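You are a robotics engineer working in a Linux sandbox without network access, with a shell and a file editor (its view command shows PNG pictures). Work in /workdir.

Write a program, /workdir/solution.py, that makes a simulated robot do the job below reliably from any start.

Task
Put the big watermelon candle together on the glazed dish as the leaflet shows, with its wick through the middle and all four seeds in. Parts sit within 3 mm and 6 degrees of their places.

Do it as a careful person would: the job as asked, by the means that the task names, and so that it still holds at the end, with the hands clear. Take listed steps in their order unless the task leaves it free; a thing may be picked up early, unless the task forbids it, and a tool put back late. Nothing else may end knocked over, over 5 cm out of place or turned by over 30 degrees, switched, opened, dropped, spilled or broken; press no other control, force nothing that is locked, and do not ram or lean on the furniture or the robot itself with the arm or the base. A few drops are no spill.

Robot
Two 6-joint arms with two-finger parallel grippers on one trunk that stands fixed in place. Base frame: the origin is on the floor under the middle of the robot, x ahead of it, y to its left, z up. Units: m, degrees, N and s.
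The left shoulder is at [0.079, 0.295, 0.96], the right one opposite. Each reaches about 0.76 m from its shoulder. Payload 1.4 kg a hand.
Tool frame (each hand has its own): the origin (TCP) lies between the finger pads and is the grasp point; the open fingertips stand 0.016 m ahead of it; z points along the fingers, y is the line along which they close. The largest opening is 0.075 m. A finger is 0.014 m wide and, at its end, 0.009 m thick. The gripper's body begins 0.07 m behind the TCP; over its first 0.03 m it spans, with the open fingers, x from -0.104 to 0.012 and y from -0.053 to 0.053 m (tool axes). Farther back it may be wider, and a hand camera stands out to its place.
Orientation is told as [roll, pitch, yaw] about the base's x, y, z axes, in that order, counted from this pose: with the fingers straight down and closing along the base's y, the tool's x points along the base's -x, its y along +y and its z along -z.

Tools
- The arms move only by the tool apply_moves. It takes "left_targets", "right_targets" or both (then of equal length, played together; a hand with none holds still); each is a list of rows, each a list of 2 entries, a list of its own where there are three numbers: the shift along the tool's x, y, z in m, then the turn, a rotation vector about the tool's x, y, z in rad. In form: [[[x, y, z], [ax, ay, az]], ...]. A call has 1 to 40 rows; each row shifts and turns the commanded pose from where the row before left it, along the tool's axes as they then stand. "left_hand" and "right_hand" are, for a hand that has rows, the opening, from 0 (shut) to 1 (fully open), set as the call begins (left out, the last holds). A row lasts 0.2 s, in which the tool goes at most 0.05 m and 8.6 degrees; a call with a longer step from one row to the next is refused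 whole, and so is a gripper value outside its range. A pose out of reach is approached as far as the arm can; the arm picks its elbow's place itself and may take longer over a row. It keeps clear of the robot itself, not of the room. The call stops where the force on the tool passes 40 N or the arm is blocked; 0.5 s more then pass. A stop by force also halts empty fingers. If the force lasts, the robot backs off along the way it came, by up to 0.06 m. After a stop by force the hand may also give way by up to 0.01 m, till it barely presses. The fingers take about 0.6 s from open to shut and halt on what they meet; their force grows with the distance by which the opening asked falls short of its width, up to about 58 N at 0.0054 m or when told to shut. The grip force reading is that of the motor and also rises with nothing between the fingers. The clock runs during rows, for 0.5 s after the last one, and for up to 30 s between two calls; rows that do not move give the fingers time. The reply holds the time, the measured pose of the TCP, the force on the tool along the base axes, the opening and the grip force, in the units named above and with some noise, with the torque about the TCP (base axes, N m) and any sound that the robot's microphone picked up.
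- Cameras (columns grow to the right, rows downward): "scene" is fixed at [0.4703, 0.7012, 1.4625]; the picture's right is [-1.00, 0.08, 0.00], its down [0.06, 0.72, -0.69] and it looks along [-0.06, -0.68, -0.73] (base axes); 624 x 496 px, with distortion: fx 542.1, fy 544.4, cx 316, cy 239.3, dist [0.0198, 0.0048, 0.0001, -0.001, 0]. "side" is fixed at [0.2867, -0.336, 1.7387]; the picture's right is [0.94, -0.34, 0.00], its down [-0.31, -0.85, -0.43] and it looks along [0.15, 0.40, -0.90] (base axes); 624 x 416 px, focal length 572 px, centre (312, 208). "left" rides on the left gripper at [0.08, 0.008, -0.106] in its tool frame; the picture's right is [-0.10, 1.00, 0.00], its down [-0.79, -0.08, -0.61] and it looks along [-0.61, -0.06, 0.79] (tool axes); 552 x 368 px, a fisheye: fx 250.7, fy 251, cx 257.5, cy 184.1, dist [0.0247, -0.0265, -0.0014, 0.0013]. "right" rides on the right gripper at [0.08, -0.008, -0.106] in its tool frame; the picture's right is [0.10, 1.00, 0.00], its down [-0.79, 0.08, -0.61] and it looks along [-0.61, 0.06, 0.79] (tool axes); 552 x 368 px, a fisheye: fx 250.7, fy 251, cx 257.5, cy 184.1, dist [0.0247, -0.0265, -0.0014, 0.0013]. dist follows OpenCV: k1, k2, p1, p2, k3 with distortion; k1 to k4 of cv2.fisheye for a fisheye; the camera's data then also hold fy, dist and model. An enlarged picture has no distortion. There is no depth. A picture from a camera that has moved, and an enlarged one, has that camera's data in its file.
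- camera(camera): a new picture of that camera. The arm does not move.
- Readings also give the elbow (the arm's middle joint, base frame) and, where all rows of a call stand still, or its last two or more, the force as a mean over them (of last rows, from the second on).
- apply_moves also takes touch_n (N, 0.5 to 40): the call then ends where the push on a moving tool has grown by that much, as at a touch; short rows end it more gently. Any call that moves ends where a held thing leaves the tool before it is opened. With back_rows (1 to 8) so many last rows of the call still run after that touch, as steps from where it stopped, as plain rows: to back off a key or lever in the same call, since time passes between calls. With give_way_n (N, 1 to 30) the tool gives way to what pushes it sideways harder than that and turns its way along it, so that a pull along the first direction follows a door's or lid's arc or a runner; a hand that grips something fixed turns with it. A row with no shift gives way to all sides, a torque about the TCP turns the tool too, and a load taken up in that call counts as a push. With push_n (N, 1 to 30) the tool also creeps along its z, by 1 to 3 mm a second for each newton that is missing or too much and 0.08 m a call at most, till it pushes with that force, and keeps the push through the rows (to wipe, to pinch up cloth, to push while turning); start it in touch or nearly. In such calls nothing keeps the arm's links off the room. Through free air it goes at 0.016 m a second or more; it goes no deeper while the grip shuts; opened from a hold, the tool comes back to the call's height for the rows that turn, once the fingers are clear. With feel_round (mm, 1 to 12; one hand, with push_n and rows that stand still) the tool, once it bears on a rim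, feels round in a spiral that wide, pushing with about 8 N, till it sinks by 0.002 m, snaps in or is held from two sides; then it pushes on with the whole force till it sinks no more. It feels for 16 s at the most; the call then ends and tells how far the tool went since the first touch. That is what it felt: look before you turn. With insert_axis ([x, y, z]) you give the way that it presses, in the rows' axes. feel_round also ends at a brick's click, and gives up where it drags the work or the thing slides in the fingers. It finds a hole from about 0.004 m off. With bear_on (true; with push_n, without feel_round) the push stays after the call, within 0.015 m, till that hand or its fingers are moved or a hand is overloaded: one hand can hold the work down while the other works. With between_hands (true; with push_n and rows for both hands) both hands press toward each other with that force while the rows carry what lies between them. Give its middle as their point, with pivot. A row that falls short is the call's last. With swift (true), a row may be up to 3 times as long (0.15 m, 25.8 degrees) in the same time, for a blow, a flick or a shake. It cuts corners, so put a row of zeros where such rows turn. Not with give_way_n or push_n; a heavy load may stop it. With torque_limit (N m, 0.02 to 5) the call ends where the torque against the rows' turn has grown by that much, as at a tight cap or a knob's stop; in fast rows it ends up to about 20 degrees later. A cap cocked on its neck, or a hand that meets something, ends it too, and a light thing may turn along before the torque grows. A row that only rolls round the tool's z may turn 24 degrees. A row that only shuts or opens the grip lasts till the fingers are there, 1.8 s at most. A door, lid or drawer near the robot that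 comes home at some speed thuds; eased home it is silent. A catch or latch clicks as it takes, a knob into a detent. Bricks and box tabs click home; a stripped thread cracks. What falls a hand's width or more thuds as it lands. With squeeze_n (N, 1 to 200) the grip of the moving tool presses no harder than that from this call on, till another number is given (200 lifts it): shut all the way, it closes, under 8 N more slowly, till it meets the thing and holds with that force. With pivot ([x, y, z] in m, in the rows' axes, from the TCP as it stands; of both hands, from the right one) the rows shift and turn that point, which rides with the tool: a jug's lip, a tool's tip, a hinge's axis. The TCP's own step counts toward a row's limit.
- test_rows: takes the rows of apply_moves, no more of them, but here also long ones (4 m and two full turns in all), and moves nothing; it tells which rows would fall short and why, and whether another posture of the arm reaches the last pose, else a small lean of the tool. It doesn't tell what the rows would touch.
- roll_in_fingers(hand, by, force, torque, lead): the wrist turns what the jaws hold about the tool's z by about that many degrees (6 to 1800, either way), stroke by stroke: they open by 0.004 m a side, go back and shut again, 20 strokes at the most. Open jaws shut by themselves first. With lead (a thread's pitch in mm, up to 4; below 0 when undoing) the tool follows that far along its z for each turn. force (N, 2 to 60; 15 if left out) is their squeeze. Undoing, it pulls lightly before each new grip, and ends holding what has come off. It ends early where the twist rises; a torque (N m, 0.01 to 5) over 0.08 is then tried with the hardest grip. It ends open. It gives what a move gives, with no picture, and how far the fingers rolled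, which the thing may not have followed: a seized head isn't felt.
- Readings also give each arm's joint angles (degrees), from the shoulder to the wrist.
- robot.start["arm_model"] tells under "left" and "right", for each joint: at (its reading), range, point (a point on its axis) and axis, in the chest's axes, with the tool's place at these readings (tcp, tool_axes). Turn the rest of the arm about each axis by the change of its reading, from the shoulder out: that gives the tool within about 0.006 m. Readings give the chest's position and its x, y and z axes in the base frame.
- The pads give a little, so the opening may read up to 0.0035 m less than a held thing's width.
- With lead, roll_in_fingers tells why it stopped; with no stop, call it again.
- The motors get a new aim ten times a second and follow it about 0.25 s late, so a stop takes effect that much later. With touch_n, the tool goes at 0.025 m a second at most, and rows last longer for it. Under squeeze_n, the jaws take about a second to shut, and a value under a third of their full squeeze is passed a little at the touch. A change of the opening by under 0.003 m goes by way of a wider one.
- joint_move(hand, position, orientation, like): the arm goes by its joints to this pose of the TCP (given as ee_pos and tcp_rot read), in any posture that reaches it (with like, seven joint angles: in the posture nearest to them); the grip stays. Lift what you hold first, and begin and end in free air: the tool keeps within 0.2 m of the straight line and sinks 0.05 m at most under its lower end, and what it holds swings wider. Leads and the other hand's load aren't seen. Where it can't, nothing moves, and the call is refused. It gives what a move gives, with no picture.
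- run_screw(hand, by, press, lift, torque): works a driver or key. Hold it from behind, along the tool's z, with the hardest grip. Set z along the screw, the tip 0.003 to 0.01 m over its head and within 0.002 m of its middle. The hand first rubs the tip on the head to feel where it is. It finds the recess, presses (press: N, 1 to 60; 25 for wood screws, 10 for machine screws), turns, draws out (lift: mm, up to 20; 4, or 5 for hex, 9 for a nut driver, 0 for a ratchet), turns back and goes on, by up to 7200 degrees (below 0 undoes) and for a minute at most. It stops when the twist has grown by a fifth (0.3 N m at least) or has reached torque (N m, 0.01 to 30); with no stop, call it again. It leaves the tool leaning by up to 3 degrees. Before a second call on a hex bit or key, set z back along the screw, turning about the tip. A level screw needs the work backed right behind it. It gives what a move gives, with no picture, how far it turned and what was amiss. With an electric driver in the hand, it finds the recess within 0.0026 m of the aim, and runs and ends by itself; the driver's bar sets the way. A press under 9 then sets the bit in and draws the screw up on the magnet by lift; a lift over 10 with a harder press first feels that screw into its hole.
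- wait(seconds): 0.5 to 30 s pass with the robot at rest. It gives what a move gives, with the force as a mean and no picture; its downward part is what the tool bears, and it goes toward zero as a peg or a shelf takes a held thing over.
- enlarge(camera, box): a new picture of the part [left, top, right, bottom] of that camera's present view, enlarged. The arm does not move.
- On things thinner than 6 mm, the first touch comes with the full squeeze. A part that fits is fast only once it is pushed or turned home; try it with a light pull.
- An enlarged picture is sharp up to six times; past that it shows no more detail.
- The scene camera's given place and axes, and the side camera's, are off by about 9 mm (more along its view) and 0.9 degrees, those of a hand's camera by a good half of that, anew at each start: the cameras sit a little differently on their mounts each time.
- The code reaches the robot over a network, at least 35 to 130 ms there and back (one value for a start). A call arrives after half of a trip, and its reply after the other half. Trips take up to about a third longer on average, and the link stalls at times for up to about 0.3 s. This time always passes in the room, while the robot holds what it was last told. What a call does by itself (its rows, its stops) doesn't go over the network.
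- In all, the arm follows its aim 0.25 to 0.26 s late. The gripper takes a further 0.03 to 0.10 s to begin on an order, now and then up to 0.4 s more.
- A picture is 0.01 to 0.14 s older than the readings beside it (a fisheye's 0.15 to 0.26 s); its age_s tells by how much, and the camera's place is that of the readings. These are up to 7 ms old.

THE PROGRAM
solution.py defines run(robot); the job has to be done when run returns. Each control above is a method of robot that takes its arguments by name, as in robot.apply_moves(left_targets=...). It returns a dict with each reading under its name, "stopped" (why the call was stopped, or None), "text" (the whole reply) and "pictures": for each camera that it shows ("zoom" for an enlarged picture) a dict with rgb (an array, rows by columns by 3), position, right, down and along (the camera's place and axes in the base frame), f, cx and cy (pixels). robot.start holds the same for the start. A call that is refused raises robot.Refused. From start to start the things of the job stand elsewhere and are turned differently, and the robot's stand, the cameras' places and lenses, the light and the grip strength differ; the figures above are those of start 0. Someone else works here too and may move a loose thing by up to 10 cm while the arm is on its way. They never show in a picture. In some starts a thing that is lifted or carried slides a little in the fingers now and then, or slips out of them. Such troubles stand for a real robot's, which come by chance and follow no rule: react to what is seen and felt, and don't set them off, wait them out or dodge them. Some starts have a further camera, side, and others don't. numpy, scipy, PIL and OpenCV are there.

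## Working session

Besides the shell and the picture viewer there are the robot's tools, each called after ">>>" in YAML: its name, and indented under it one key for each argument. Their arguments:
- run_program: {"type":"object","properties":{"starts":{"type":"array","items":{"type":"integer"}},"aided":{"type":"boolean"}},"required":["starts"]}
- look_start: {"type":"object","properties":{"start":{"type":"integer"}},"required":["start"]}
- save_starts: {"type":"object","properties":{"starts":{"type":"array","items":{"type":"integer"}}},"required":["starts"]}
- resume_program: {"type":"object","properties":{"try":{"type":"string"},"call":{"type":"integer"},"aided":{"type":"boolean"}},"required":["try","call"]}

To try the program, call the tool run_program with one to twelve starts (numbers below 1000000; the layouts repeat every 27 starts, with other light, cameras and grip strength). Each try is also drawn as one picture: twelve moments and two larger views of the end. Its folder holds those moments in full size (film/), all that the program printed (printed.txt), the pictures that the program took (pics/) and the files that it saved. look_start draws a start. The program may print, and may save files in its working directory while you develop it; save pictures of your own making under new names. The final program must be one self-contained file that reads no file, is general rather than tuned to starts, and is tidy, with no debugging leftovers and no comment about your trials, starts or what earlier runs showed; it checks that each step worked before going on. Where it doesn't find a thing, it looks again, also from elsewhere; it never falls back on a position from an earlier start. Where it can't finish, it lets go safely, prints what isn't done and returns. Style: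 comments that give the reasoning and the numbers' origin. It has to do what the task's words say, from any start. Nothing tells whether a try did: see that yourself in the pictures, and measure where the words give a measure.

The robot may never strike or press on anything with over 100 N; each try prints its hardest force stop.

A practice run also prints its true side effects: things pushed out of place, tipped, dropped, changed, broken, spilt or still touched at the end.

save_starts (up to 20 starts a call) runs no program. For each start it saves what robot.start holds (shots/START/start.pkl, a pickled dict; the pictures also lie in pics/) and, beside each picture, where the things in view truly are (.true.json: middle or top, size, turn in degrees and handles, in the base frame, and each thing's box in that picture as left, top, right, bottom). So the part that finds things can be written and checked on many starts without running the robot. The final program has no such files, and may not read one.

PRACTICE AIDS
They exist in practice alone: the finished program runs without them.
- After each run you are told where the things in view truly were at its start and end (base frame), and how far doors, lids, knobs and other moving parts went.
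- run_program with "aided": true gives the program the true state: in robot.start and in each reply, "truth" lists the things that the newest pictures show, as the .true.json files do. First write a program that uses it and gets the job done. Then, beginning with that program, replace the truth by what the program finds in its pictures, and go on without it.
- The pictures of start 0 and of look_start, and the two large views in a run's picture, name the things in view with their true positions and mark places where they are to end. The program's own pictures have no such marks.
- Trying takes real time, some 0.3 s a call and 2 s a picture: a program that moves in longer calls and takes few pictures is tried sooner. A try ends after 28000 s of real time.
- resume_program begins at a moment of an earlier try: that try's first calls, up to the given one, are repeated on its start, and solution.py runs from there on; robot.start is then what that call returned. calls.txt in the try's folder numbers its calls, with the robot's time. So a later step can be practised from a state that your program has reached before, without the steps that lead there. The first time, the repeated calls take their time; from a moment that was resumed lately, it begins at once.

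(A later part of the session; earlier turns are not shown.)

View /tmp/m.png

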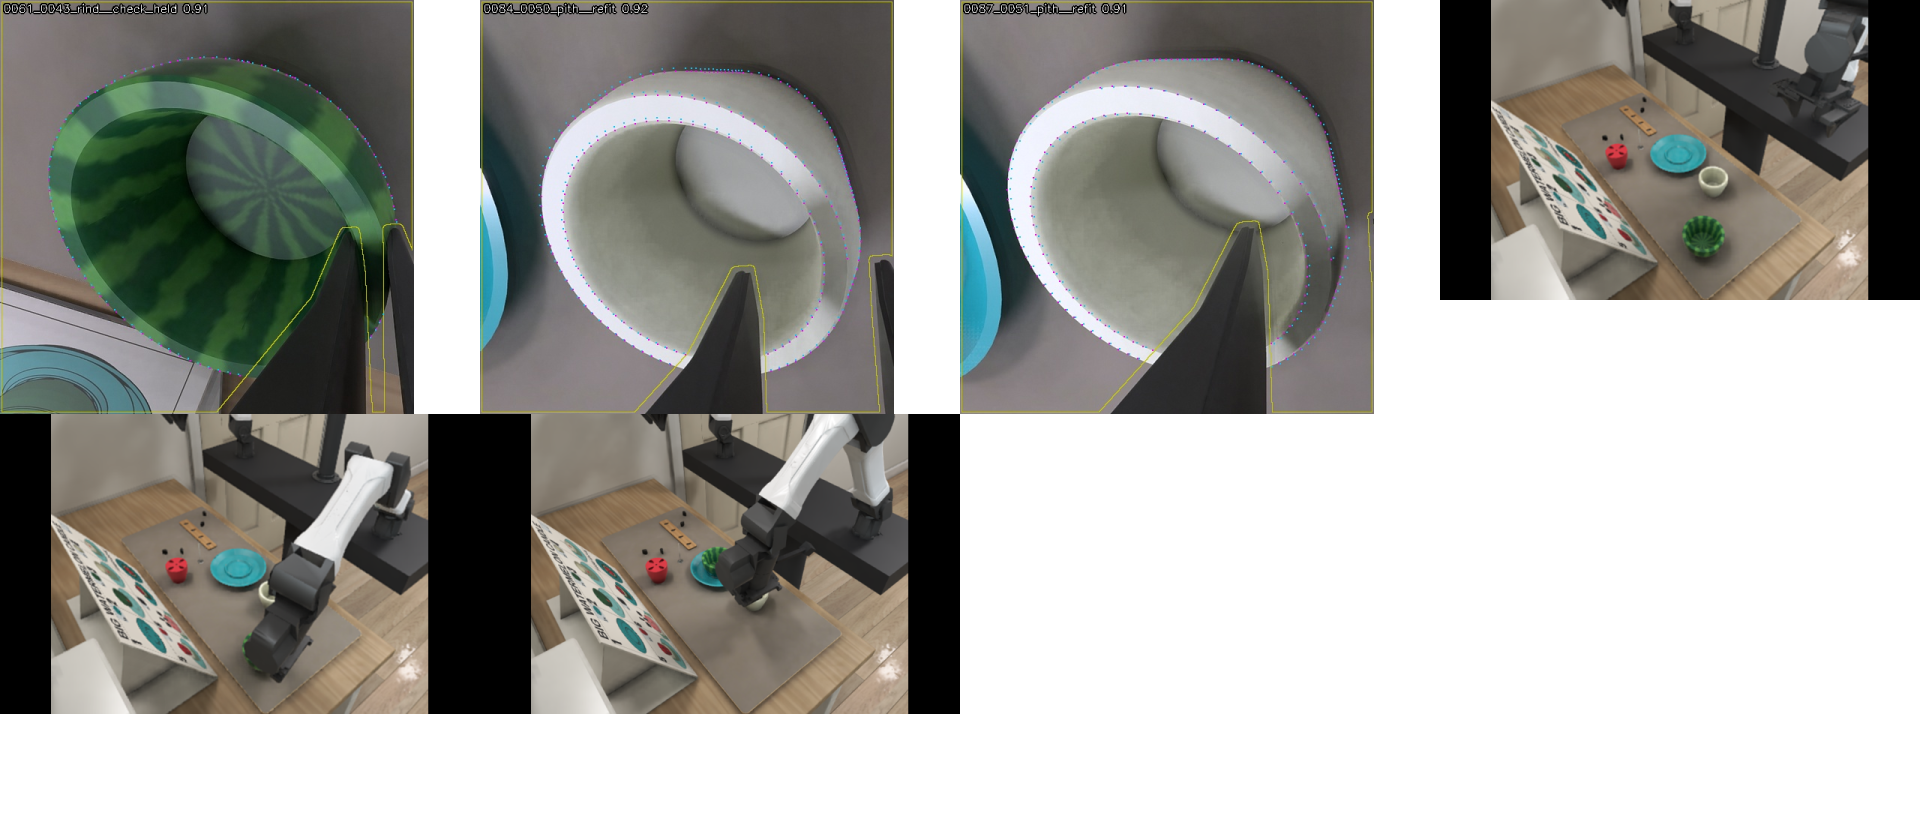

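```bash
cd /workdir; ls -la . src dev; wc -l src/*.py; cat src/a_geometry.py src/b_vision.py
```

```text
.:
total 116
drwxr-xr-x  9 agent agent  4096 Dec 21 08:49 .
drwxr-xr-x 22 root  root   4096 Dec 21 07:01 ..
drwxr-xr-x  2 agent agent  4096 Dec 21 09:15 __pycache__
drwxr-xr-x  2 agent agent  4096 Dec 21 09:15 dev
drwxr-xr-x  2 agent agent  4096 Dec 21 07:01 pics
drwxr-xr-x 33 agent agent  4096 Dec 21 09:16 runs
drwxr-xr-x 29 agent agent  4096 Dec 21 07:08 shots
-rw-r--r--  1 agent agent 81215 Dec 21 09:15 solution.py
drwxr-xr-x  2 agent agent  4096 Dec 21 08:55 src
drwxr-xr-x  3 agent agent  4096 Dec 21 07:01 start0

dev:
total 418312
drwxr-xr-x 2 agent agent      4096 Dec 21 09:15 .
drwxr-xr-x 9 agent agent      4096 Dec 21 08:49 ..
-rw-r--r-- 1 agent agent       602 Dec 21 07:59 an6.py
-rw-r--r-- 1 agent agent       899 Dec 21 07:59 an6b.py
-rw-r--r-- 1 agent agent      1325 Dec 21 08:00 an6c.py
-rw-r--r-- 1 agent agent      1016 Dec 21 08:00 an6d.py
-rw-r--r-- 1 agent agent       880 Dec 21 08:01 an6e.py
-rw-r--r-- 1 agent agent       412 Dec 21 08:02 an7.py
-rw-r--r-- 1 agent agent      2477 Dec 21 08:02 base.py
-rwxr-xr-x 1 agent agent       283 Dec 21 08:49 build.sh
-rw-r--r-- 1 agent agent     73489 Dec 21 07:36 cal1.pkl
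-rw-r--r-- 1 agent agent      2351 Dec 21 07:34 cal1.py
-rw-r--r-- 1 agent agent      2643 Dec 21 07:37 cal2.py
-rw-r--r-- 1 agent agent 427977309 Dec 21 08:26 cal3.pkl
-rw-r--r-- 1 agent agent      4080 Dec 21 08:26 cal3.py
-rw-r--r-- 1 agent agent     96772 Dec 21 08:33 cal4.pkl
-rw-r--r-- 1 agent agent       279 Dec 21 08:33 cal4.py
-rw-r--r-- 1 agent agent      3399 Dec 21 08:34 cal5.py
-rw-r--r-- 1 agent agent      1247 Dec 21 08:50 cal6.py
-rw-r--r-- 1 agent agent      2081 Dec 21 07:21 cam.py
-rw-r--r-- 1 agent agent       243 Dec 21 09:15 cl.sh
-rw-r--r-- 1 agent agent      1429 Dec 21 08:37 col.py
-rw-r--r-- 1 agent agent       377 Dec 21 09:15 ed.py
-rw-r--r-- 1 agent agent      1759 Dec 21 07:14 exp1.py
-rw-r--r-- 1 agent agent      1866 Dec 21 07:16 exp2.py
-rw-r--r-- 1 agent agent      1625 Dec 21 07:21 exp3.py
-rw-r--r-- 1 agent agent      1898 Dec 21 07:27 exp4.py
-rw-r--r-- 1 agent agent       774 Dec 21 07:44 exp5.py
-rw-r--r-- 1 agent agent      1152 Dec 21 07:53 exp6.py
-rw-r--r-- 1 agent agent       925 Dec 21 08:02 exp7.py
-rw-r--r-- 1 agent agent      3744 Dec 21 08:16 exp8.py
-rw-r--r-- 1 agent agent      1324 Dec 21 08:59 exp9.py
-rw-r--r-- 1 agent agent      3228 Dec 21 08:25 fing.pkl
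-rw-r--r-- 1 agent agent      3599 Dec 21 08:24 fing.py
-rw-r--r-- 1 agent agent      1346 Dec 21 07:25 geo1.py
-rw-r--r-- 1 agent agent      3693 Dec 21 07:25 geo2.py
-rw-r--r-- 1 agent agent      3631 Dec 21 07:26 geo3.py
-rw-r--r-- 1 agent agent      4019 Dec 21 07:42 geo4.py
-rw-r--r-- 1 agent agent       523 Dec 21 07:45 geo5.py
-rw-r--r-- 1 agent agent      3727 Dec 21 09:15 hooks.py
-rw-r--r-- 1 agent agent      2321 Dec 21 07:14 kin.py
-rw-r--r-- 1 agent agent      1143 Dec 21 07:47 lay.py
-rw-r--r-- 1 agent agent       918 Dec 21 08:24 lib.py
-rw-r--r-- 1 agent agent       254 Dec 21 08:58 m.py
-rw-r--r-- 1 agent agent       533 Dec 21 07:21 mont.py
-rw-r--r-- 1 agent agent      1205 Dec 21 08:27 mos.py
-rw-r--r-- 1 agent agent      2046 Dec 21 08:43 plan1.py
-rw-r--r-- 1 agent agent      1522 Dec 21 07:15 plot.py
-rw-r--r-- 1 agent agent      1412 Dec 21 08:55 run_aided.py
-rw-r--r-- 1 agent agent       398 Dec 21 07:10 truth.py

src:
total 108
drwxr-xr-x 2 agent agent  4096 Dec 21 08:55 .
drwxr-xr-x 9 agent agent  4096 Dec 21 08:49 ..
-rw-r--r-- 1 agent agent  5459 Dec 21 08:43 a_geometry.py
-rw-r--r-- 1 agent agent 12845 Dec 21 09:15 b_vision.py
-rw-r--r-- 1 agent agent  8256 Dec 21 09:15 c_shapes.py
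-rw-r--r-- 1 agent agent 13688 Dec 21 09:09 d_arm.py
-rw-r--r-- 1 agent agent  4636 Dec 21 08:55 e_room.py
-rw-r--r-- 1 agent agent 13235 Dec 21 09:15 f_planner.py
-rw-r--r-- 1 agent agent  7248 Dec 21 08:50 g_eyes.py
-rw-r--r-- 1 agent agent  5420 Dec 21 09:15 h_hands.py
-rw-r--r-- 1 agent agent  5289 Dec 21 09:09 i_job.py
  165 src/a_geometry.py
  269 src/b_vision.py
  185 src/c_shapes.py
  260 src/d_arm.py
  102 src/e_room.py
  255 src/f_planner.py
  140 src/g_eyes.py
  108 src/h_hands.py
  101 src/i_job.py
 1585 total
import collections
import itertools
import math

import cv2
import numpy as np
from scipy.spatial.transform import Rotation

MM = 0.001
DEG = math.pi / 180
UP = np.array([0.0, 0.0, 1.0])


class Trouble(Exception):
    """A step did not work; the text tells what was seen or felt."""


# ---------------------------------------------------------------------------------------------
# Poses (4 x 4 matrices)
# ---------------------------------------------------------------------------------------------

def shift(x=0.0, y=0.0, z=0.0):
    pose = np.eye(4)
    pose[:3, 3] = x, y, z
    return pose


def spin(axis, angle):
    """A turn about the axis "x", "y" or "z"."""
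    i, j = {"x": (1, 2), "y": (2, 0), "z": (0, 1)}[axis]
    pose = np.eye(4)
    pose[i, i] = pose[j, j] = math.cos(angle)
    pose[j, i], pose[i, j] = math.sin(angle), -math.sin(angle)
    return pose


def offset(step):
    """The pose for six numbers: a shift and a rotation vector."""
    pose = shift(*step[:3])
    pose[:3, :3] = cv2.Rodrigues(np.array(step[3:6], float))[0]
    return pose


def inverse(pose):
    back = np.eye(4)
    back[:3, :3] = pose[:3, :3].T
    back[:3, 3] = -pose[:3, 3] @ pose[:3, :3]
    return back


def carry(pose, points):
    return np.asarray(points, float) @ pose[:3, :3].T + pose[:3, 3]


def nudged(pose, step):
    """The pose shifted, and turned about its own origin, along the outer axes."""
    moved = offset(step)
    moved[:3, :3] = moved[:3, :3] @ pose[:3, :3]
    moved[:3, 3] += pose[:3, 3]
    return moved


def gap(pose, goal):
    """The step with which nudged() takes the pose to the goal."""
    turn = Rotation.from_matrix(goal[:3, :3] @ pose[:3, :3].T).as_rotvec()
    return np.concatenate([goal[:3, 3] - pose[:3, 3], turn])


def raised(pose, height):
    return shift(z=height) @ pose


def tilt_of(pose):
    return math.acos(min(1.0, max(-1.0, pose[2, 2])))


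def bearing(vector):
    return math.atan2(vector[1], vector[0])


def wrapped(angle, period=2 * math.pi):
    return (angle + period / 2) % period - period / 2


def length(vectors):
    return np.linalg.norm(vectors, axis=-1)


def unit(vectors):
    return vectors / (length(vectors)[..., None] + 1e-12)


def circle(radius, height, count=72):
    angle = np.linspace(0, 2 * math.pi, count, endpoint=False)
    return np.stack([radius * np.cos(angle), radius * np.sin(angle), np.full(count, height)], 1)


def box(xs, ys, zs):
    return np.array(list(itertools.product(xs, ys, zs)), float)


# ---------------------------------------------------------------------------------------------
# The arm's links, as robot.start["arm_model"] and the readings give them
# ---------------------------------------------------------------------------------------------

SIDE = {"left": 1.0, "right": -1.0}
SHOULDER_OUT, UPPER_ARM, FOREARM, WRIST = 0.02, 0.264, 0.25224, 0.074
ELBOW_KINK = 13.76 * DEG                        # the elbow's reading when the arm is straight
TCP_FROM_WRIST = np.array([0.044, 0.0, 0.1663])  # in the tool's axes
FINGERS_DOWN = np.diag([-1.0, 1.0, -1.0, 1.0])
# Joints: azimuth, shoulder, elbow, wrist pitch, wrist roll, spin.
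JOINT_LOW = np.array([-100, -88, 14, -88, -88, -118]) * DEG
JOINT_HIGH = np.array([100, 118, 175, 88, 88, 118]) * DEG
MAX_OPENING = 0.075


def arm_root(hand):
    return np.array([0.06, 0.3 * SIDE[hand], 0.96])


def tool_turn(heading, pitch):
    """The fingers close along a level line and point toward the heading by the pitch."""
    return spin("z", heading) @ spin("y", -pitch) @ FINGERS_DOWN


def tool_at(hand, q):
    """The tool's pose for the joint angles q."""
    forearm, wrist = q[1] + q[2] - ELBOW_KINK, q[1] + q[2] + q[3]
    out = (SHOULDER_OUT + UPPER_ARM * math.sin(q[1]) + FOREARM * math.sin(forearm)
           + WRIST * math.sin(wrist))
    up = UPPER_ARM * math.cos(q[1]) + FOREARM * math.cos(forearm) + WRIST * math.cos(wrist)
    pose = (spin("z", q[0]) @ spin("y", wrist - math.pi) @ spin("x", q[4]) @ spin("z", q[5])
            @ FINGERS_DOWN)
    pose[:3, 3] = (arm_root(hand) + [out * math.cos(q[0]), out * math.sin(q[0]), up]
                   + pose[:3, :3] @ TCP_FROM_WRIST)
    return pose


def joints_for(hand, pose):
    """The joint angles (elbow up) for a pose of the tool, or None beyond the arm's length."""
    centre = pose[:3, 3] - pose[:3, :3] @ TCP_FROM_WRIST - arm_root(hand)
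    azimuth = bearing(centre)
    turn = spin("z", -azimuth) @ pose @ FINGERS_DOWN
    wrist = math.atan2(turn[0, 2], turn[2, 2]) + math.pi
    out = math.hypot(centre[0], centre[1]) - SHOULDER_OUT - WRIST * math.sin(wrist)
    up = centre[2] - WRIST * math.cos(wrist)
    cosine = (out ** 2 + up ** 2 - UPPER_ARM ** 2 - FOREARM ** 2) / (2 * UPPER_ARM * FOREARM)
    if abs(cosine) > 1:
        return None
    bend = math.acos(cosine)
    shoulder = math.atan2(out, up) - math.atan2(FOREARM * math.sin(bend),
                                                UPPER_ARM + FOREARM * cosine)
    elbow = bend + ELBOW_KINK
    return np.array([azimuth, shoulder, elbow, wrist - shoulder - elbow,
                     -math.asin(min(1.0, max(-1.0, turn[1, 2]))),
                     math.atan2(turn[1, 0], turn[1, 1])])


def jacobian(pose_of, values, step=1e-5):
    """How pose_of(values) shifts and turns with each of the values."""
    pose = pose_of(values)
    return np.stack([gap(pose, pose_of(values + step * row)) for row in np.eye(len(values))],
                    1) / step


# ---------------------------------------------------------------------------------------------
# Pictures
# ---------------------------------------------------------------------------------------------

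def ramp(value, low, high):
    return np.clip((value - low) / (high - low), 0.0, 1.0)


def tone(colours, name):
    """How much colours look like a material, from 0 to 1.

    The colours are relative to the grey board's, which takes out the camera's cast and the
    light's strength. Hues are judged by ratios, so that shade does not change them. Each ramp
    lies between the material's value and that of the things it is seen against.
    """
    r, g, b = (colours[..., i] + 0.1 for i in range(3))  # the 0.1 calms the grain in dark pixels
    if name == "red":
        return ramp(r / g, 1.35, 1.9)
    if name == "green":
        return np.minimum(ramp(g / r, 1.04, 1.4), ramp(g / b, 0.92, 1.08))
    if name == "teal":
        return ramp(np.minimum(g, b) / r, 1.08, 1.5)
    if name == "wood":
        return ramp(r / b, 1.05, 1.55)
    if name == "grey":
        return 1 - ramp(r / b, 1.0, 1.55)
    if name == "lit red":
        return ramp(r, 0.5, 2.0)
    if name == "pale":
        return ramp(np.log(g), -0.9, 0.9)
    return 1 - ramp(np.maximum(np.maximum(r, g), b), 0.3, 1.2)  # dark


def camera_pose(data):
    """Where a picture's camera is read to be."""
    u, _, vt = np.linalg.svd(np.column_stack([data["right"], data["down"], data["along"]]))
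    pose = shift(*data["position"])
    pose[:3, :3] = u @ vt
    return pose


def sample(image, pixels):
    """The image's values at pixel places (a pixel's middle lies at its index + 0.5)."""
    flat = np.clip(pixels.reshape(-1, 2), -9, 9999).astype(np.float32) - 0.5
    rows = np.resize(flat, (len(flat) // 1024 + 1, 1024, 2))  # remap takes no very long rows
    values = cv2.remap(image, rows, None, cv2.INTER_LINEAR, borderMode=cv2.BORDER_REPLICATE)
    return values.reshape(-1, *image.shape[2:])[:len(flat)].reshape(pixels.shape[:-1]
                                                                     + image.shape[2:])


class Picture:
    """A hand camera's picture, fisheye or enlarged, with the camera's pose."""

    def __init__(self, data, pose, grey):
        self.colours = (data["rgb"] / grey).astype(np.float32)
        self.pose = pose
        self.focal = np.array([data["f"], data.get("fy", data["f"])], float)
        self.centre = np.array([data["cx"], data["cy"]], float)
        self.lens = np.array(data["dist"], float) if data.get("model") == "fisheye" else None
        self.size = np.array(self.colours.shape[1::-1])
        self.hidden = np.ones(self.colours.shape[:2], np.uint8)  # 1 where there is nothing to see
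        self.hidden[2:-2, 2:-2] = 0
        if self.lens is not None:
            # The fisheye's picture ends in a black ring, some 63 degrees from its axis.
            v, u = np.indices(self.hidden.shape)
            self.hidden[np.hypot(u - self.centre[0], v - self.centre[1]) > 1.05 * data["f"]] = 1

    @property
    def eye(self):
        return self.pose[:3, 3]

    def _bent(self, angle):
        return angle * (1 + angle ** 2 * np.polyval(self.lens[::-1], angle ** 2))

    def pixels(self, points):
        local = (np.asarray(points, float) - self.eye) @ self.pose[:3, :3]
        if self.lens is None:
            scale = 1 / np.maximum(local[..., 2], 1e-4)
        else:
            off_axis = length(local[..., :2]) + 1e-12
            angle = np.minimum(np.arctan2(off_axis, local[..., 2]), 1.5)
            scale = self._bent(angle) / off_axis
        return local[..., :2] * scale[..., None] * self.focal + self.centre

    def rays(self, pixels):
        flat = (np.asarray(pixels, float) - self.centre) / self.focal
        depth = np.ones(flat.shape[:-1])
        if self.lens is not None:
            angle = bent = length(flat) + 1e-12
            for _ in range(8):
                angle = angle * bent / self._bent(angle)
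            depth = bent / np.tan(angle)
        return unit(np.concatenate([flat, depth[..., None]], -1)) @ self.pose[:3, :3].T

    def on_level(self, pixels, height):
        rays = self.rays(pixels)
        return self.eye + rays * ((height - self.eye[2]) / np.minimum(rays[..., 2], -0.02))[..., None]

    def scale_at(self, point):
        """Pixels per metre."""
        return self.focal[0] / length(point - self.eye)

    def sees(self, pixels):
        return sample(self.hidden, pixels) == 0

    def silhouette(self, points, margin=0):
        """A mask of the points' convex hull, grown by the margin in pixels."""
        mask = np.zeros_like(self.hidden)
        corners = np.clip(self.pixels(points) - 0.5, -3000, 3000) * 8
        hull = cv2.convexHull(corners.astype(np.int32))
        cv2.fillConvexPoly(mask, hull, 1, cv2.LINE_8, 3)
        if margin >= 1:
            cv2.polylines(mask, [hull], True, 1, int(2 * margin), cv2.LINE_8, 3)
        return mask

    def without(self, solids, margin=1.0 * MM):
        """The same picture with convex solids blanked out, each with a margin around it."""
        rest = Picture.__new__(Picture)
        rest.__dict__.update(self.__dict__, hidden=self.hidden.copy())
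        for points in solids:
            if ((points - self.eye) @ self.pose[:3, 2]).min() > 0.01 or self.lens is not None:
                rest.hidden |= self.silhouette(points, 1 + margin * self.scale_at(points.mean(0)))
        return rest


# ---------------------------------------------------------------------------------------------
# Fitting a model's edges to pictures
# ---------------------------------------------------------------------------------------------

class Edge:
    """Points along a model's edge; the material lies on the side away from 'outward'."""

    def __init__(self, corners, inside, material, spacing, closed=True):
        corners = np.asarray(corners, float)
        if closed:
            corners = np.vstack([corners, corners[:1]])
        sides = np.diff(corners, axis=0)
        ends = np.cumsum(length(sides))
        places = np.arange(spacing / 2, ends[-1], spacing)
        side = np.searchsorted(ends, places)
        self.along = unit(sides)[side]
        self.points = corners[side + 1] - self.along * (ends[side] - places)[:, None]
        self.outward = unit(self.points - inside)
        self.material = material

    def only(self, keep):
        self.points, self.along, self.outward = (a[keep] for a in (self.points, self.along,
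                                                                   self.outward))
        return self

    def moved(self, pose):
        self.points = carry(pose, self.points)
        self.along, self.outward = (way @ pose[:3, :3].T for way in (self.along, self.outward))
        return self

    def around_hollow(self):
        self.outward = -self.outward
        return self


def outline(points, eye, material, spacing):
    """The edge of a convex solid as seen from the eye."""
    middle = points.mean(0)
    ahead = unit(middle - eye)
    across = np.linalg.svd(ahead[None])[2][1:]
    flat = (points - eye) @ across.T / ((points - eye) @ ahead)[:, None]
    hull = cv2.convexHull(flat.astype(np.float32), returnPoints=False)[:, 0]
    return Edge(points[hull], middle, material, spacing)


def find_edges(picture, pose, edge, reach):
    """Searches across a model's edge, within reach pixels, for the step out of its material.

    Gives the model's points in view, their normals in the picture, the pixels found and whether
    a step was there at all.
    """
    pixels = picture.pixels(carry(pose, edge.points))
    along, outward = (picture.pixels(carry(pose, edge.points + 1e-4 * way)) - pixels
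                      for way in (edge.along, edge.outward))
    normals = unit(along)[:, ::-1] * [1, -1]
    normals *= np.sign(np.sum(normals * outward, 1))[:, None]
    stride = max(0.5, reach / 12)
    steps = np.arange(-math.ceil(reach / stride) - 2, math.ceil(reach / stride) + 3) * stride
    # Three parallel lines, averaged, take out most of the grain.
    lines = (pixels[:, None, None] + steps[:, None] * normals[:, None, None]
             + np.array([-1.2, 0, 1.2])[:, None, None] * unit(along)[:, None, None])
    free = picture.sees(lines[:, 1])
    keep = free[:, len(steps) // 2]
    if not keep.any():
        return edge.points[keep], normals[keep], pixels[keep], keep[keep]
    profile = sample(picture.colours, lines[keep]).mean(1)
    free = free[keep]
    # The drop of the material's tone tells which step is meant. The plain change of colour,
    # which blur does not shift to either side, tells where exactly it lies.
    match = tone(profile, edge.material)
    drop = (match[:, :-4] - match[:, 4:]) * (free[:, :-4] & free[:, 4:])
    if edge.material == "pale":  # in shade a pale thing may be the darker side
        drop = np.maximum(drop, -0.5 * drop)
    change = length(profile[:, 3:-1] - profile[:, 1:-3]) + length(profile[:, 4:] - profile[:, :-4])
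    middle = steps[2:-2]
    score = np.sqrt(np.maximum(drop, 0) * change) * (1 - 0.4 * (middle / reach) ** 2)
    rows = np.arange(len(score))
    best = np.clip(score.argmax(1), 2, len(middle) - 3)
    found = drop[rows, best] > 0.03
    best += np.stack([change[rows, best + k] for k in (-1, 0, 1)]).argmax(0) - 1
    before, at, after = (change[rows, best + k] for k in (-1, 0, 1))
    fine = np.clip((after - before) / np.maximum(4 * at - 2 * before - 2 * after, 1e-6), -1, 1)
    places = pixels[keep] + (middle[best] + fine * stride)[:, None] * normals[keep]
    return edge.points[keep], normals[keep], places, found


class Fit:
    """Moves a model from a guessed pose till its edges lie on those in the pictures.

    edges(eye) gives the model's edges as seen from a point of its own frame. The spread (six
    standard deviations or a covariance, as for nudged) says how far the guess may be off, and
    the reach how far to search at first, in metres.
    """

    EDGE_ERROR = 0.35  # pixels: what is left of an edge's place after a good fit
    INDEPENDENT = 40   # neighbouring points err alike: a picture counts as so many at the most

    def __init__(self, pictures, edges, guess, spread, reach):
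        spread = np.asarray(spread, float)
        prior = np.diag(spread ** -2.0) if spread.ndim == 1 else np.linalg.inv(spread)
        self.pose, self.information = guess, np.zeros((6, 6))
        self.support, self.seen = 0.0, 0
        middle = carry(guess, edges(carry(inverse(guess), pictures[0].eye))[0].points.mean(0))
        scale = pictures[0].scale_at(middle)
        least = max(2.5, 0.55 * MM * scale)  # the models are true to about a quarter of this
        reach = max(least, reach * scale)
        rounds = math.ceil(math.log(reach / least) / math.log(1.5)) + 1
        for pixels in list(np.geomspace(reach, least, rounds)) + [least]:
            matches = []
            for picture in pictures:
                eye = carry(inverse(self.pose), picture.eye)
                found = [find_edges(picture, self.pose, edge, pixels) for edge in edges(eye)
                         if len(edge.points)]
                if found:
                    matches.append((picture, *(np.concatenate(a) for a in zip(*found))))
            self.seen = sum(len(match[1]) for match in matches)
            if self.seen < 6:
                self.support = 0.0
                return
            for softness in (0.6, 0.35, 0.24):
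                self._step(matches, guess, prior, softness * pixels)
        self.covariance = np.linalg.inv(self.information + prior)

    def _step(self, matches, guess, prior, softness):
        """One Gauss-Newton step; points farther off than the softness count less and less."""
        self.information, pull, agreeing = np.zeros((6, 6)), np.zeros(6), 0
        for picture, points, normals, places, found in matches:
            points = carry(self.pose, points)
            pixels = picture.pixels(points)
            misses = np.sum((places - pixels) * normals, 1)
            slopes = np.stack([np.sum((picture.pixels(points + 1e-5 * axis) - pixels) * normals, 1)
                               for axis in np.eye(3)], 1) / 1e-5
            slopes = np.hstack([slopes, np.cross(points - self.pose[:3, 3], slopes)])
            weights = found / (1 + (misses / softness) ** 2)
            weights *= (min(1.0, self.INDEPENDENT / max(1, len(points)))
                        / (self.EDGE_ERROR * softness / 0.6) ** 2)
            self.information += slopes.T @ (slopes * weights[:, None])
            pull += slopes.T @ (misses * weights)
            agreeing += np.sum(found & (np.abs(misses) < 2 * softness))
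        self.support = agreeing / self.seen
        step = np.linalg.solve(self.information + prior, pull + prior @ gap(self.pose, guess))
        self.pose = nudged(self.pose, step)
```

```bash
cd /workdir; cat src/c_shapes.py
```

```text
# ---------------------------------------------------------------------------------------------
# Shapes. Sizes were measured on enlarged pictures; tables are in millimetres.
# ---------------------------------------------------------------------------------------------

TABLE_TOP, BOARD_TOP = 0.730, 0.739
# The following are counted from the middle of the board's top; the board is square to the robot.
BOARD_HALF = np.array([0.155, 0.350])
DISH_ON_BOARD = np.array([-0.050, 0.0, 0.0])
RACK_SOLID = box((-0.066, -0.034), (-0.307, -0.127), (0.0, 0.005))
TABLE_NEAR, TABLE_RIGHT, TABLE_LEFT = -0.183, -0.610, 0.415  # a wall stands at the right end
LEAFLET_FOOT, LEAFLET_HALF, LEAFLET_SLOPE = 0.195, 0.28, 54 * DEG  # the half includes its play

# One finger's outline as the hand's camera sees it (tool axes, y from the pad outward): down its
# back to the tip, across the tip, and up the front edge of the pad.
FINGER_LINE = np.array([[5.9, 19.9, -40.1], [6.0, 8.2, -12.5], [5.8, 7.6, -9.9], [5.7, 3.0, 15.8],
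                        [6.2, 1.9, 16.0], [5.3, 0, 16.1], [-6.2, 0, 15.9], [-29.7, 0, -15.2]]) * MM
# Cuts through a finger from the tip up: z, its front and back x, and its thickness.
FINGER_CUTS = np.array([[16.1, -6.2, 6.1, 3.0], [-11, -26.5, 6.1, 7.8], [-66, -68, 6.5, 32]]) * MM
FINGER_TIP, TIP_HALF_WIDTH = 16 * MM, 6.2 * MM
GRIPPER_BODY = box((-0.104, 0.012), (-0.053, 0.053), (-0.100, -0.070))


def finger_edges(eye):
    """The edges of the fully open fingers."""
    edges = []
    for side in (1, -1):
        line = (FINGER_LINE + [0, MAX_OPENING / 2, 0]) * [1, side, 1]
        inside = np.array([0.006, side * MAX_OPENING / 2, -0.02])
        edges.append(Edge(line[:6], inside - [0, side * 2 * MM, 0], "dark", 0.7 * MM, False))
        edges.append(Edge(line[5:], inside + [0, side * 10 * MM, 0], "dark", 1.5 * MM, False))
    return edges


def gripper_solids(opening):
    """Convex pieces of the gripper that stand in the camera's view."""
    cuts = [box((front, back), (opening / 2, opening / 2 + thick), (z,))
            for z, front, back, thick in FINGER_CUTS]
    return [GRIPPER_BODY] + [np.vstack(cuts[i:i + 2]) * [1, side, 1]
                             for i in (0, 1) for side in (1, -1)]


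def gripper_balls(opening):
    """Balls that cover the gripper, its camera and the wrist: middles and radii."""
    finger = [(x, thick, z, thick) for z, thick, xs in (
        (13.5, 2.5, (-5, 0, 5)), (6, 4, (-10, -3, 3)), (-8, 6, (-20, -9, 2)),
        (-25, 10, (-32, -16, 0)), (-48, 16, (-48, -26, -4))) for x in xs]
    finger = np.array(finger) * MM + [0, opening / 2, 0, 0]
    body = [(x, y, -86, 25) for x in (-88, -60, -32, -4) for y in (-38, 0, 38)]
    body += [(87, 0, -118, 28), (40, 0, -115, 25), (-44, 0, -130, 48), (-44, 0, -185, 55)]
    balls = np.vstack([finger, finger * [1, -1, 1, 1], np.array(body) * MM])
    return balls[:, :3], balls[:, 3]


def lathe(profile):
    return np.vstack([circle(radius * MM, height * MM) for height, radius in profile])


def ring(radius, height, material, spacing=2.5 * MM):
    return Edge(circle(radius * MM, height * MM), [0, 0, height * MM], material, spacing)


class Shape:
    """A part's form in its own frame, whose origin is the middle of its underside.

    The fingertips reach 'depth' under its top: a little less than it will stand out of the
    candle, so that they stay clear when it goes in. 'seat' is the height of its underside in
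    the part that it goes on.
    """

    is_round = True
    lean = 0.0

    def __init__(self, name, material, solid, depth=0.0, seat=0.0):
        self.name, self.material, self.solid = name, material, solid
        self.depth, self.seat = depth * MM, seat * MM
        self.height, self.radius = solid[:, 2].max(), length(solid[:, :2]).max()
        self.middle = np.array([0, 0, self.height / 2])

    def edges(self, eye):
        return [outline(self.solid, eye, self.material, self.radius / 14)]

    def grips(self, closing):
        """Where fingers that close along this way across the axis hold it, and how wide it is."""
        return [(np.zeros(3), 2 * self.radius)]

    def lying_tilt(self, pose):
        """The tilt at which it is laid down after it was found fallen at the pose."""
        return tilt_of(pose)


class Shell(Shape):
    """A bowl too wide for the gripper, so it is held by the rim.

    The wall slopes inside, and the bowl droops till that side lies nearly flat on the pad. So
    the fingers lean as much from the start.
    """

    lean = 12 * DEG

    def __init__(self, name, material, profile, hollow, depth, seat):
        super().__init__(name, material, lathe(profile), depth, seat)
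        self.hollow = hollow * MM  # the inner radius where the fingertip bears on the sloping wall

    def grips(self, closing):
        return [(side * closing * (self.radius + self.hollow) / 2, self.radius - self.hollow)
                for side in (1, -1)]


class Pith(Shell):
    def edges(self, eye):
        """Its flank is nearly as grey as the board, so the edges of its rim are used as well."""
        if eye[2] < self.height + 0.01:
            return super().edges(eye)
        near_rim = ring(35.8, 48, "pale")
        near_rim.only(np.sum(near_rim.outward * unit(eye - near_rim.points), 1) > 0.2)
        return super().edges(eye) + [near_rim, ring(30.7, 48, "pale").around_hollow()]


def mirrored(half, height):
    """A closed outline from the corners on its +y side."""
    half = np.array([(x, y, height) for x, y in half])
    return np.vstack([half, half[::-1] * [1, -1, 1]]) * MM


class Heart(Shape):
    POCKET = mirrored([(9.7, 1.6), (19.7, 5.4), (23.8, 5.4), (27.0, 2.2)], 53.5)
    POCKET_RADIUS = 18.35 * MM

    def pocket_edges(self, eye):
        return [Edge(self.POCKET, self.POCKET.mean(0), "lit red", 1.5 * MM).around_hollow()
                .moved(spin("z", k * math.pi / 2)) for k in range(4)]


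class Wick(Shape):
    STICK, DISC = 1.25 * MM, 9 * MM  # radii

    def edges(self, eye):
        stick = outline(lathe([(8, 1.25), (68, 1.25)]), eye, "pale", 2 * MM)
        return [ring(9, 0.6, "pale", 1.2 * MM), stick.only(stick.points[:, 2] > 0.012)]

    def grips(self, closing):
        return [(np.zeros(3), 2 * self.STICK)]

    def lying_tilt(self, pose):
        return math.pi / 2 + math.asin((self.DISC - self.STICK) / self.height)


class Seed(Shape):
    """A drop-shaped prism; x points to its tip, and it has two parallel flats behind its middle."""

    is_round = False
    FLATS = np.array([-2.8 * MM, 0, 0])

    def edges(self, eye):
        return [outline(self.solid, eye, "dark", 0.5 * MM)]

    def grips(self, closing):
        across = self.solid @ closing
        middle = self.FLATS if abs(closing[1]) > 0.95 else closing * (across.max() + across.min()) / 2
        return [(middle, np.ptp(across))]


SEED_FLANK = [(7.35, 0.6), (-1.7, 4.0), (-5.0, 4.0), (-7.35, 1.66)]
SEED_FACE = [(6.45, 0.1), (-1.85, 3.1), (-4.65, 3.1), (-6.45, 1.3)]  # inside the chamfer

DISH = Shape("dish", "teal", lathe([(1, 60), (19.5, 78), (21, 75)]))
RIND = Shell("rind", "green", [(0, 28.2), (4, 31.5), (8, 35.4), (13, 38.4), (18, 40.7), (24, 43),
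                               (30, 44), (36, 45), (43, 45), (44, 44)], 35.8, 7, 9.5)
PITH = Pith("pith", "pale", [(0, 25.3), (35.7, 36.5), (47, 36.5), (48, 35.7)], 28.3, 8, 5.5)
WICK = Wick("wick", "pale", lathe([(0, 9), (0.6, 9), (68, 1.25)]), 14, 5.0)
HEART = Heart("heart", "red", lathe([(0, 19.2), (34, 28.5), (52.6, 28.5), (53.5, 27.7)]), 9.5, 6.0)
SEED = Seed("seed", "dark", np.vstack([mirrored(SEED_FACE, 0), mirrored(SEED_FLANK, 0.9),
                                       mirrored(SEED_FLANK, 15.1), mirrored(SEED_FACE, 16)]), 8, 47.5)


def board_edges(eye):
    """The landmarks for the calibration: the board's rim and the rack on it."""
    edges = []
    half = BOARD_HALF - 0.5 * MM  # the top edge is eased
    for axis, side in itertools.product((0, 1), (1, -1)):
        ends = np.zeros((2, 3))
        ends[:, axis] = side * half[axis]
        ends[:, 1 - axis] = np.array([1, -1]) * (half[1 - axis] - 0.02)  # short of the corners
        edges.append(Edge(ends, np.zeros(3), "grey", 7 * MM, False))
    return edges + [outline(RACK_SOLID, eye, "wood", 8 * MM)]
```

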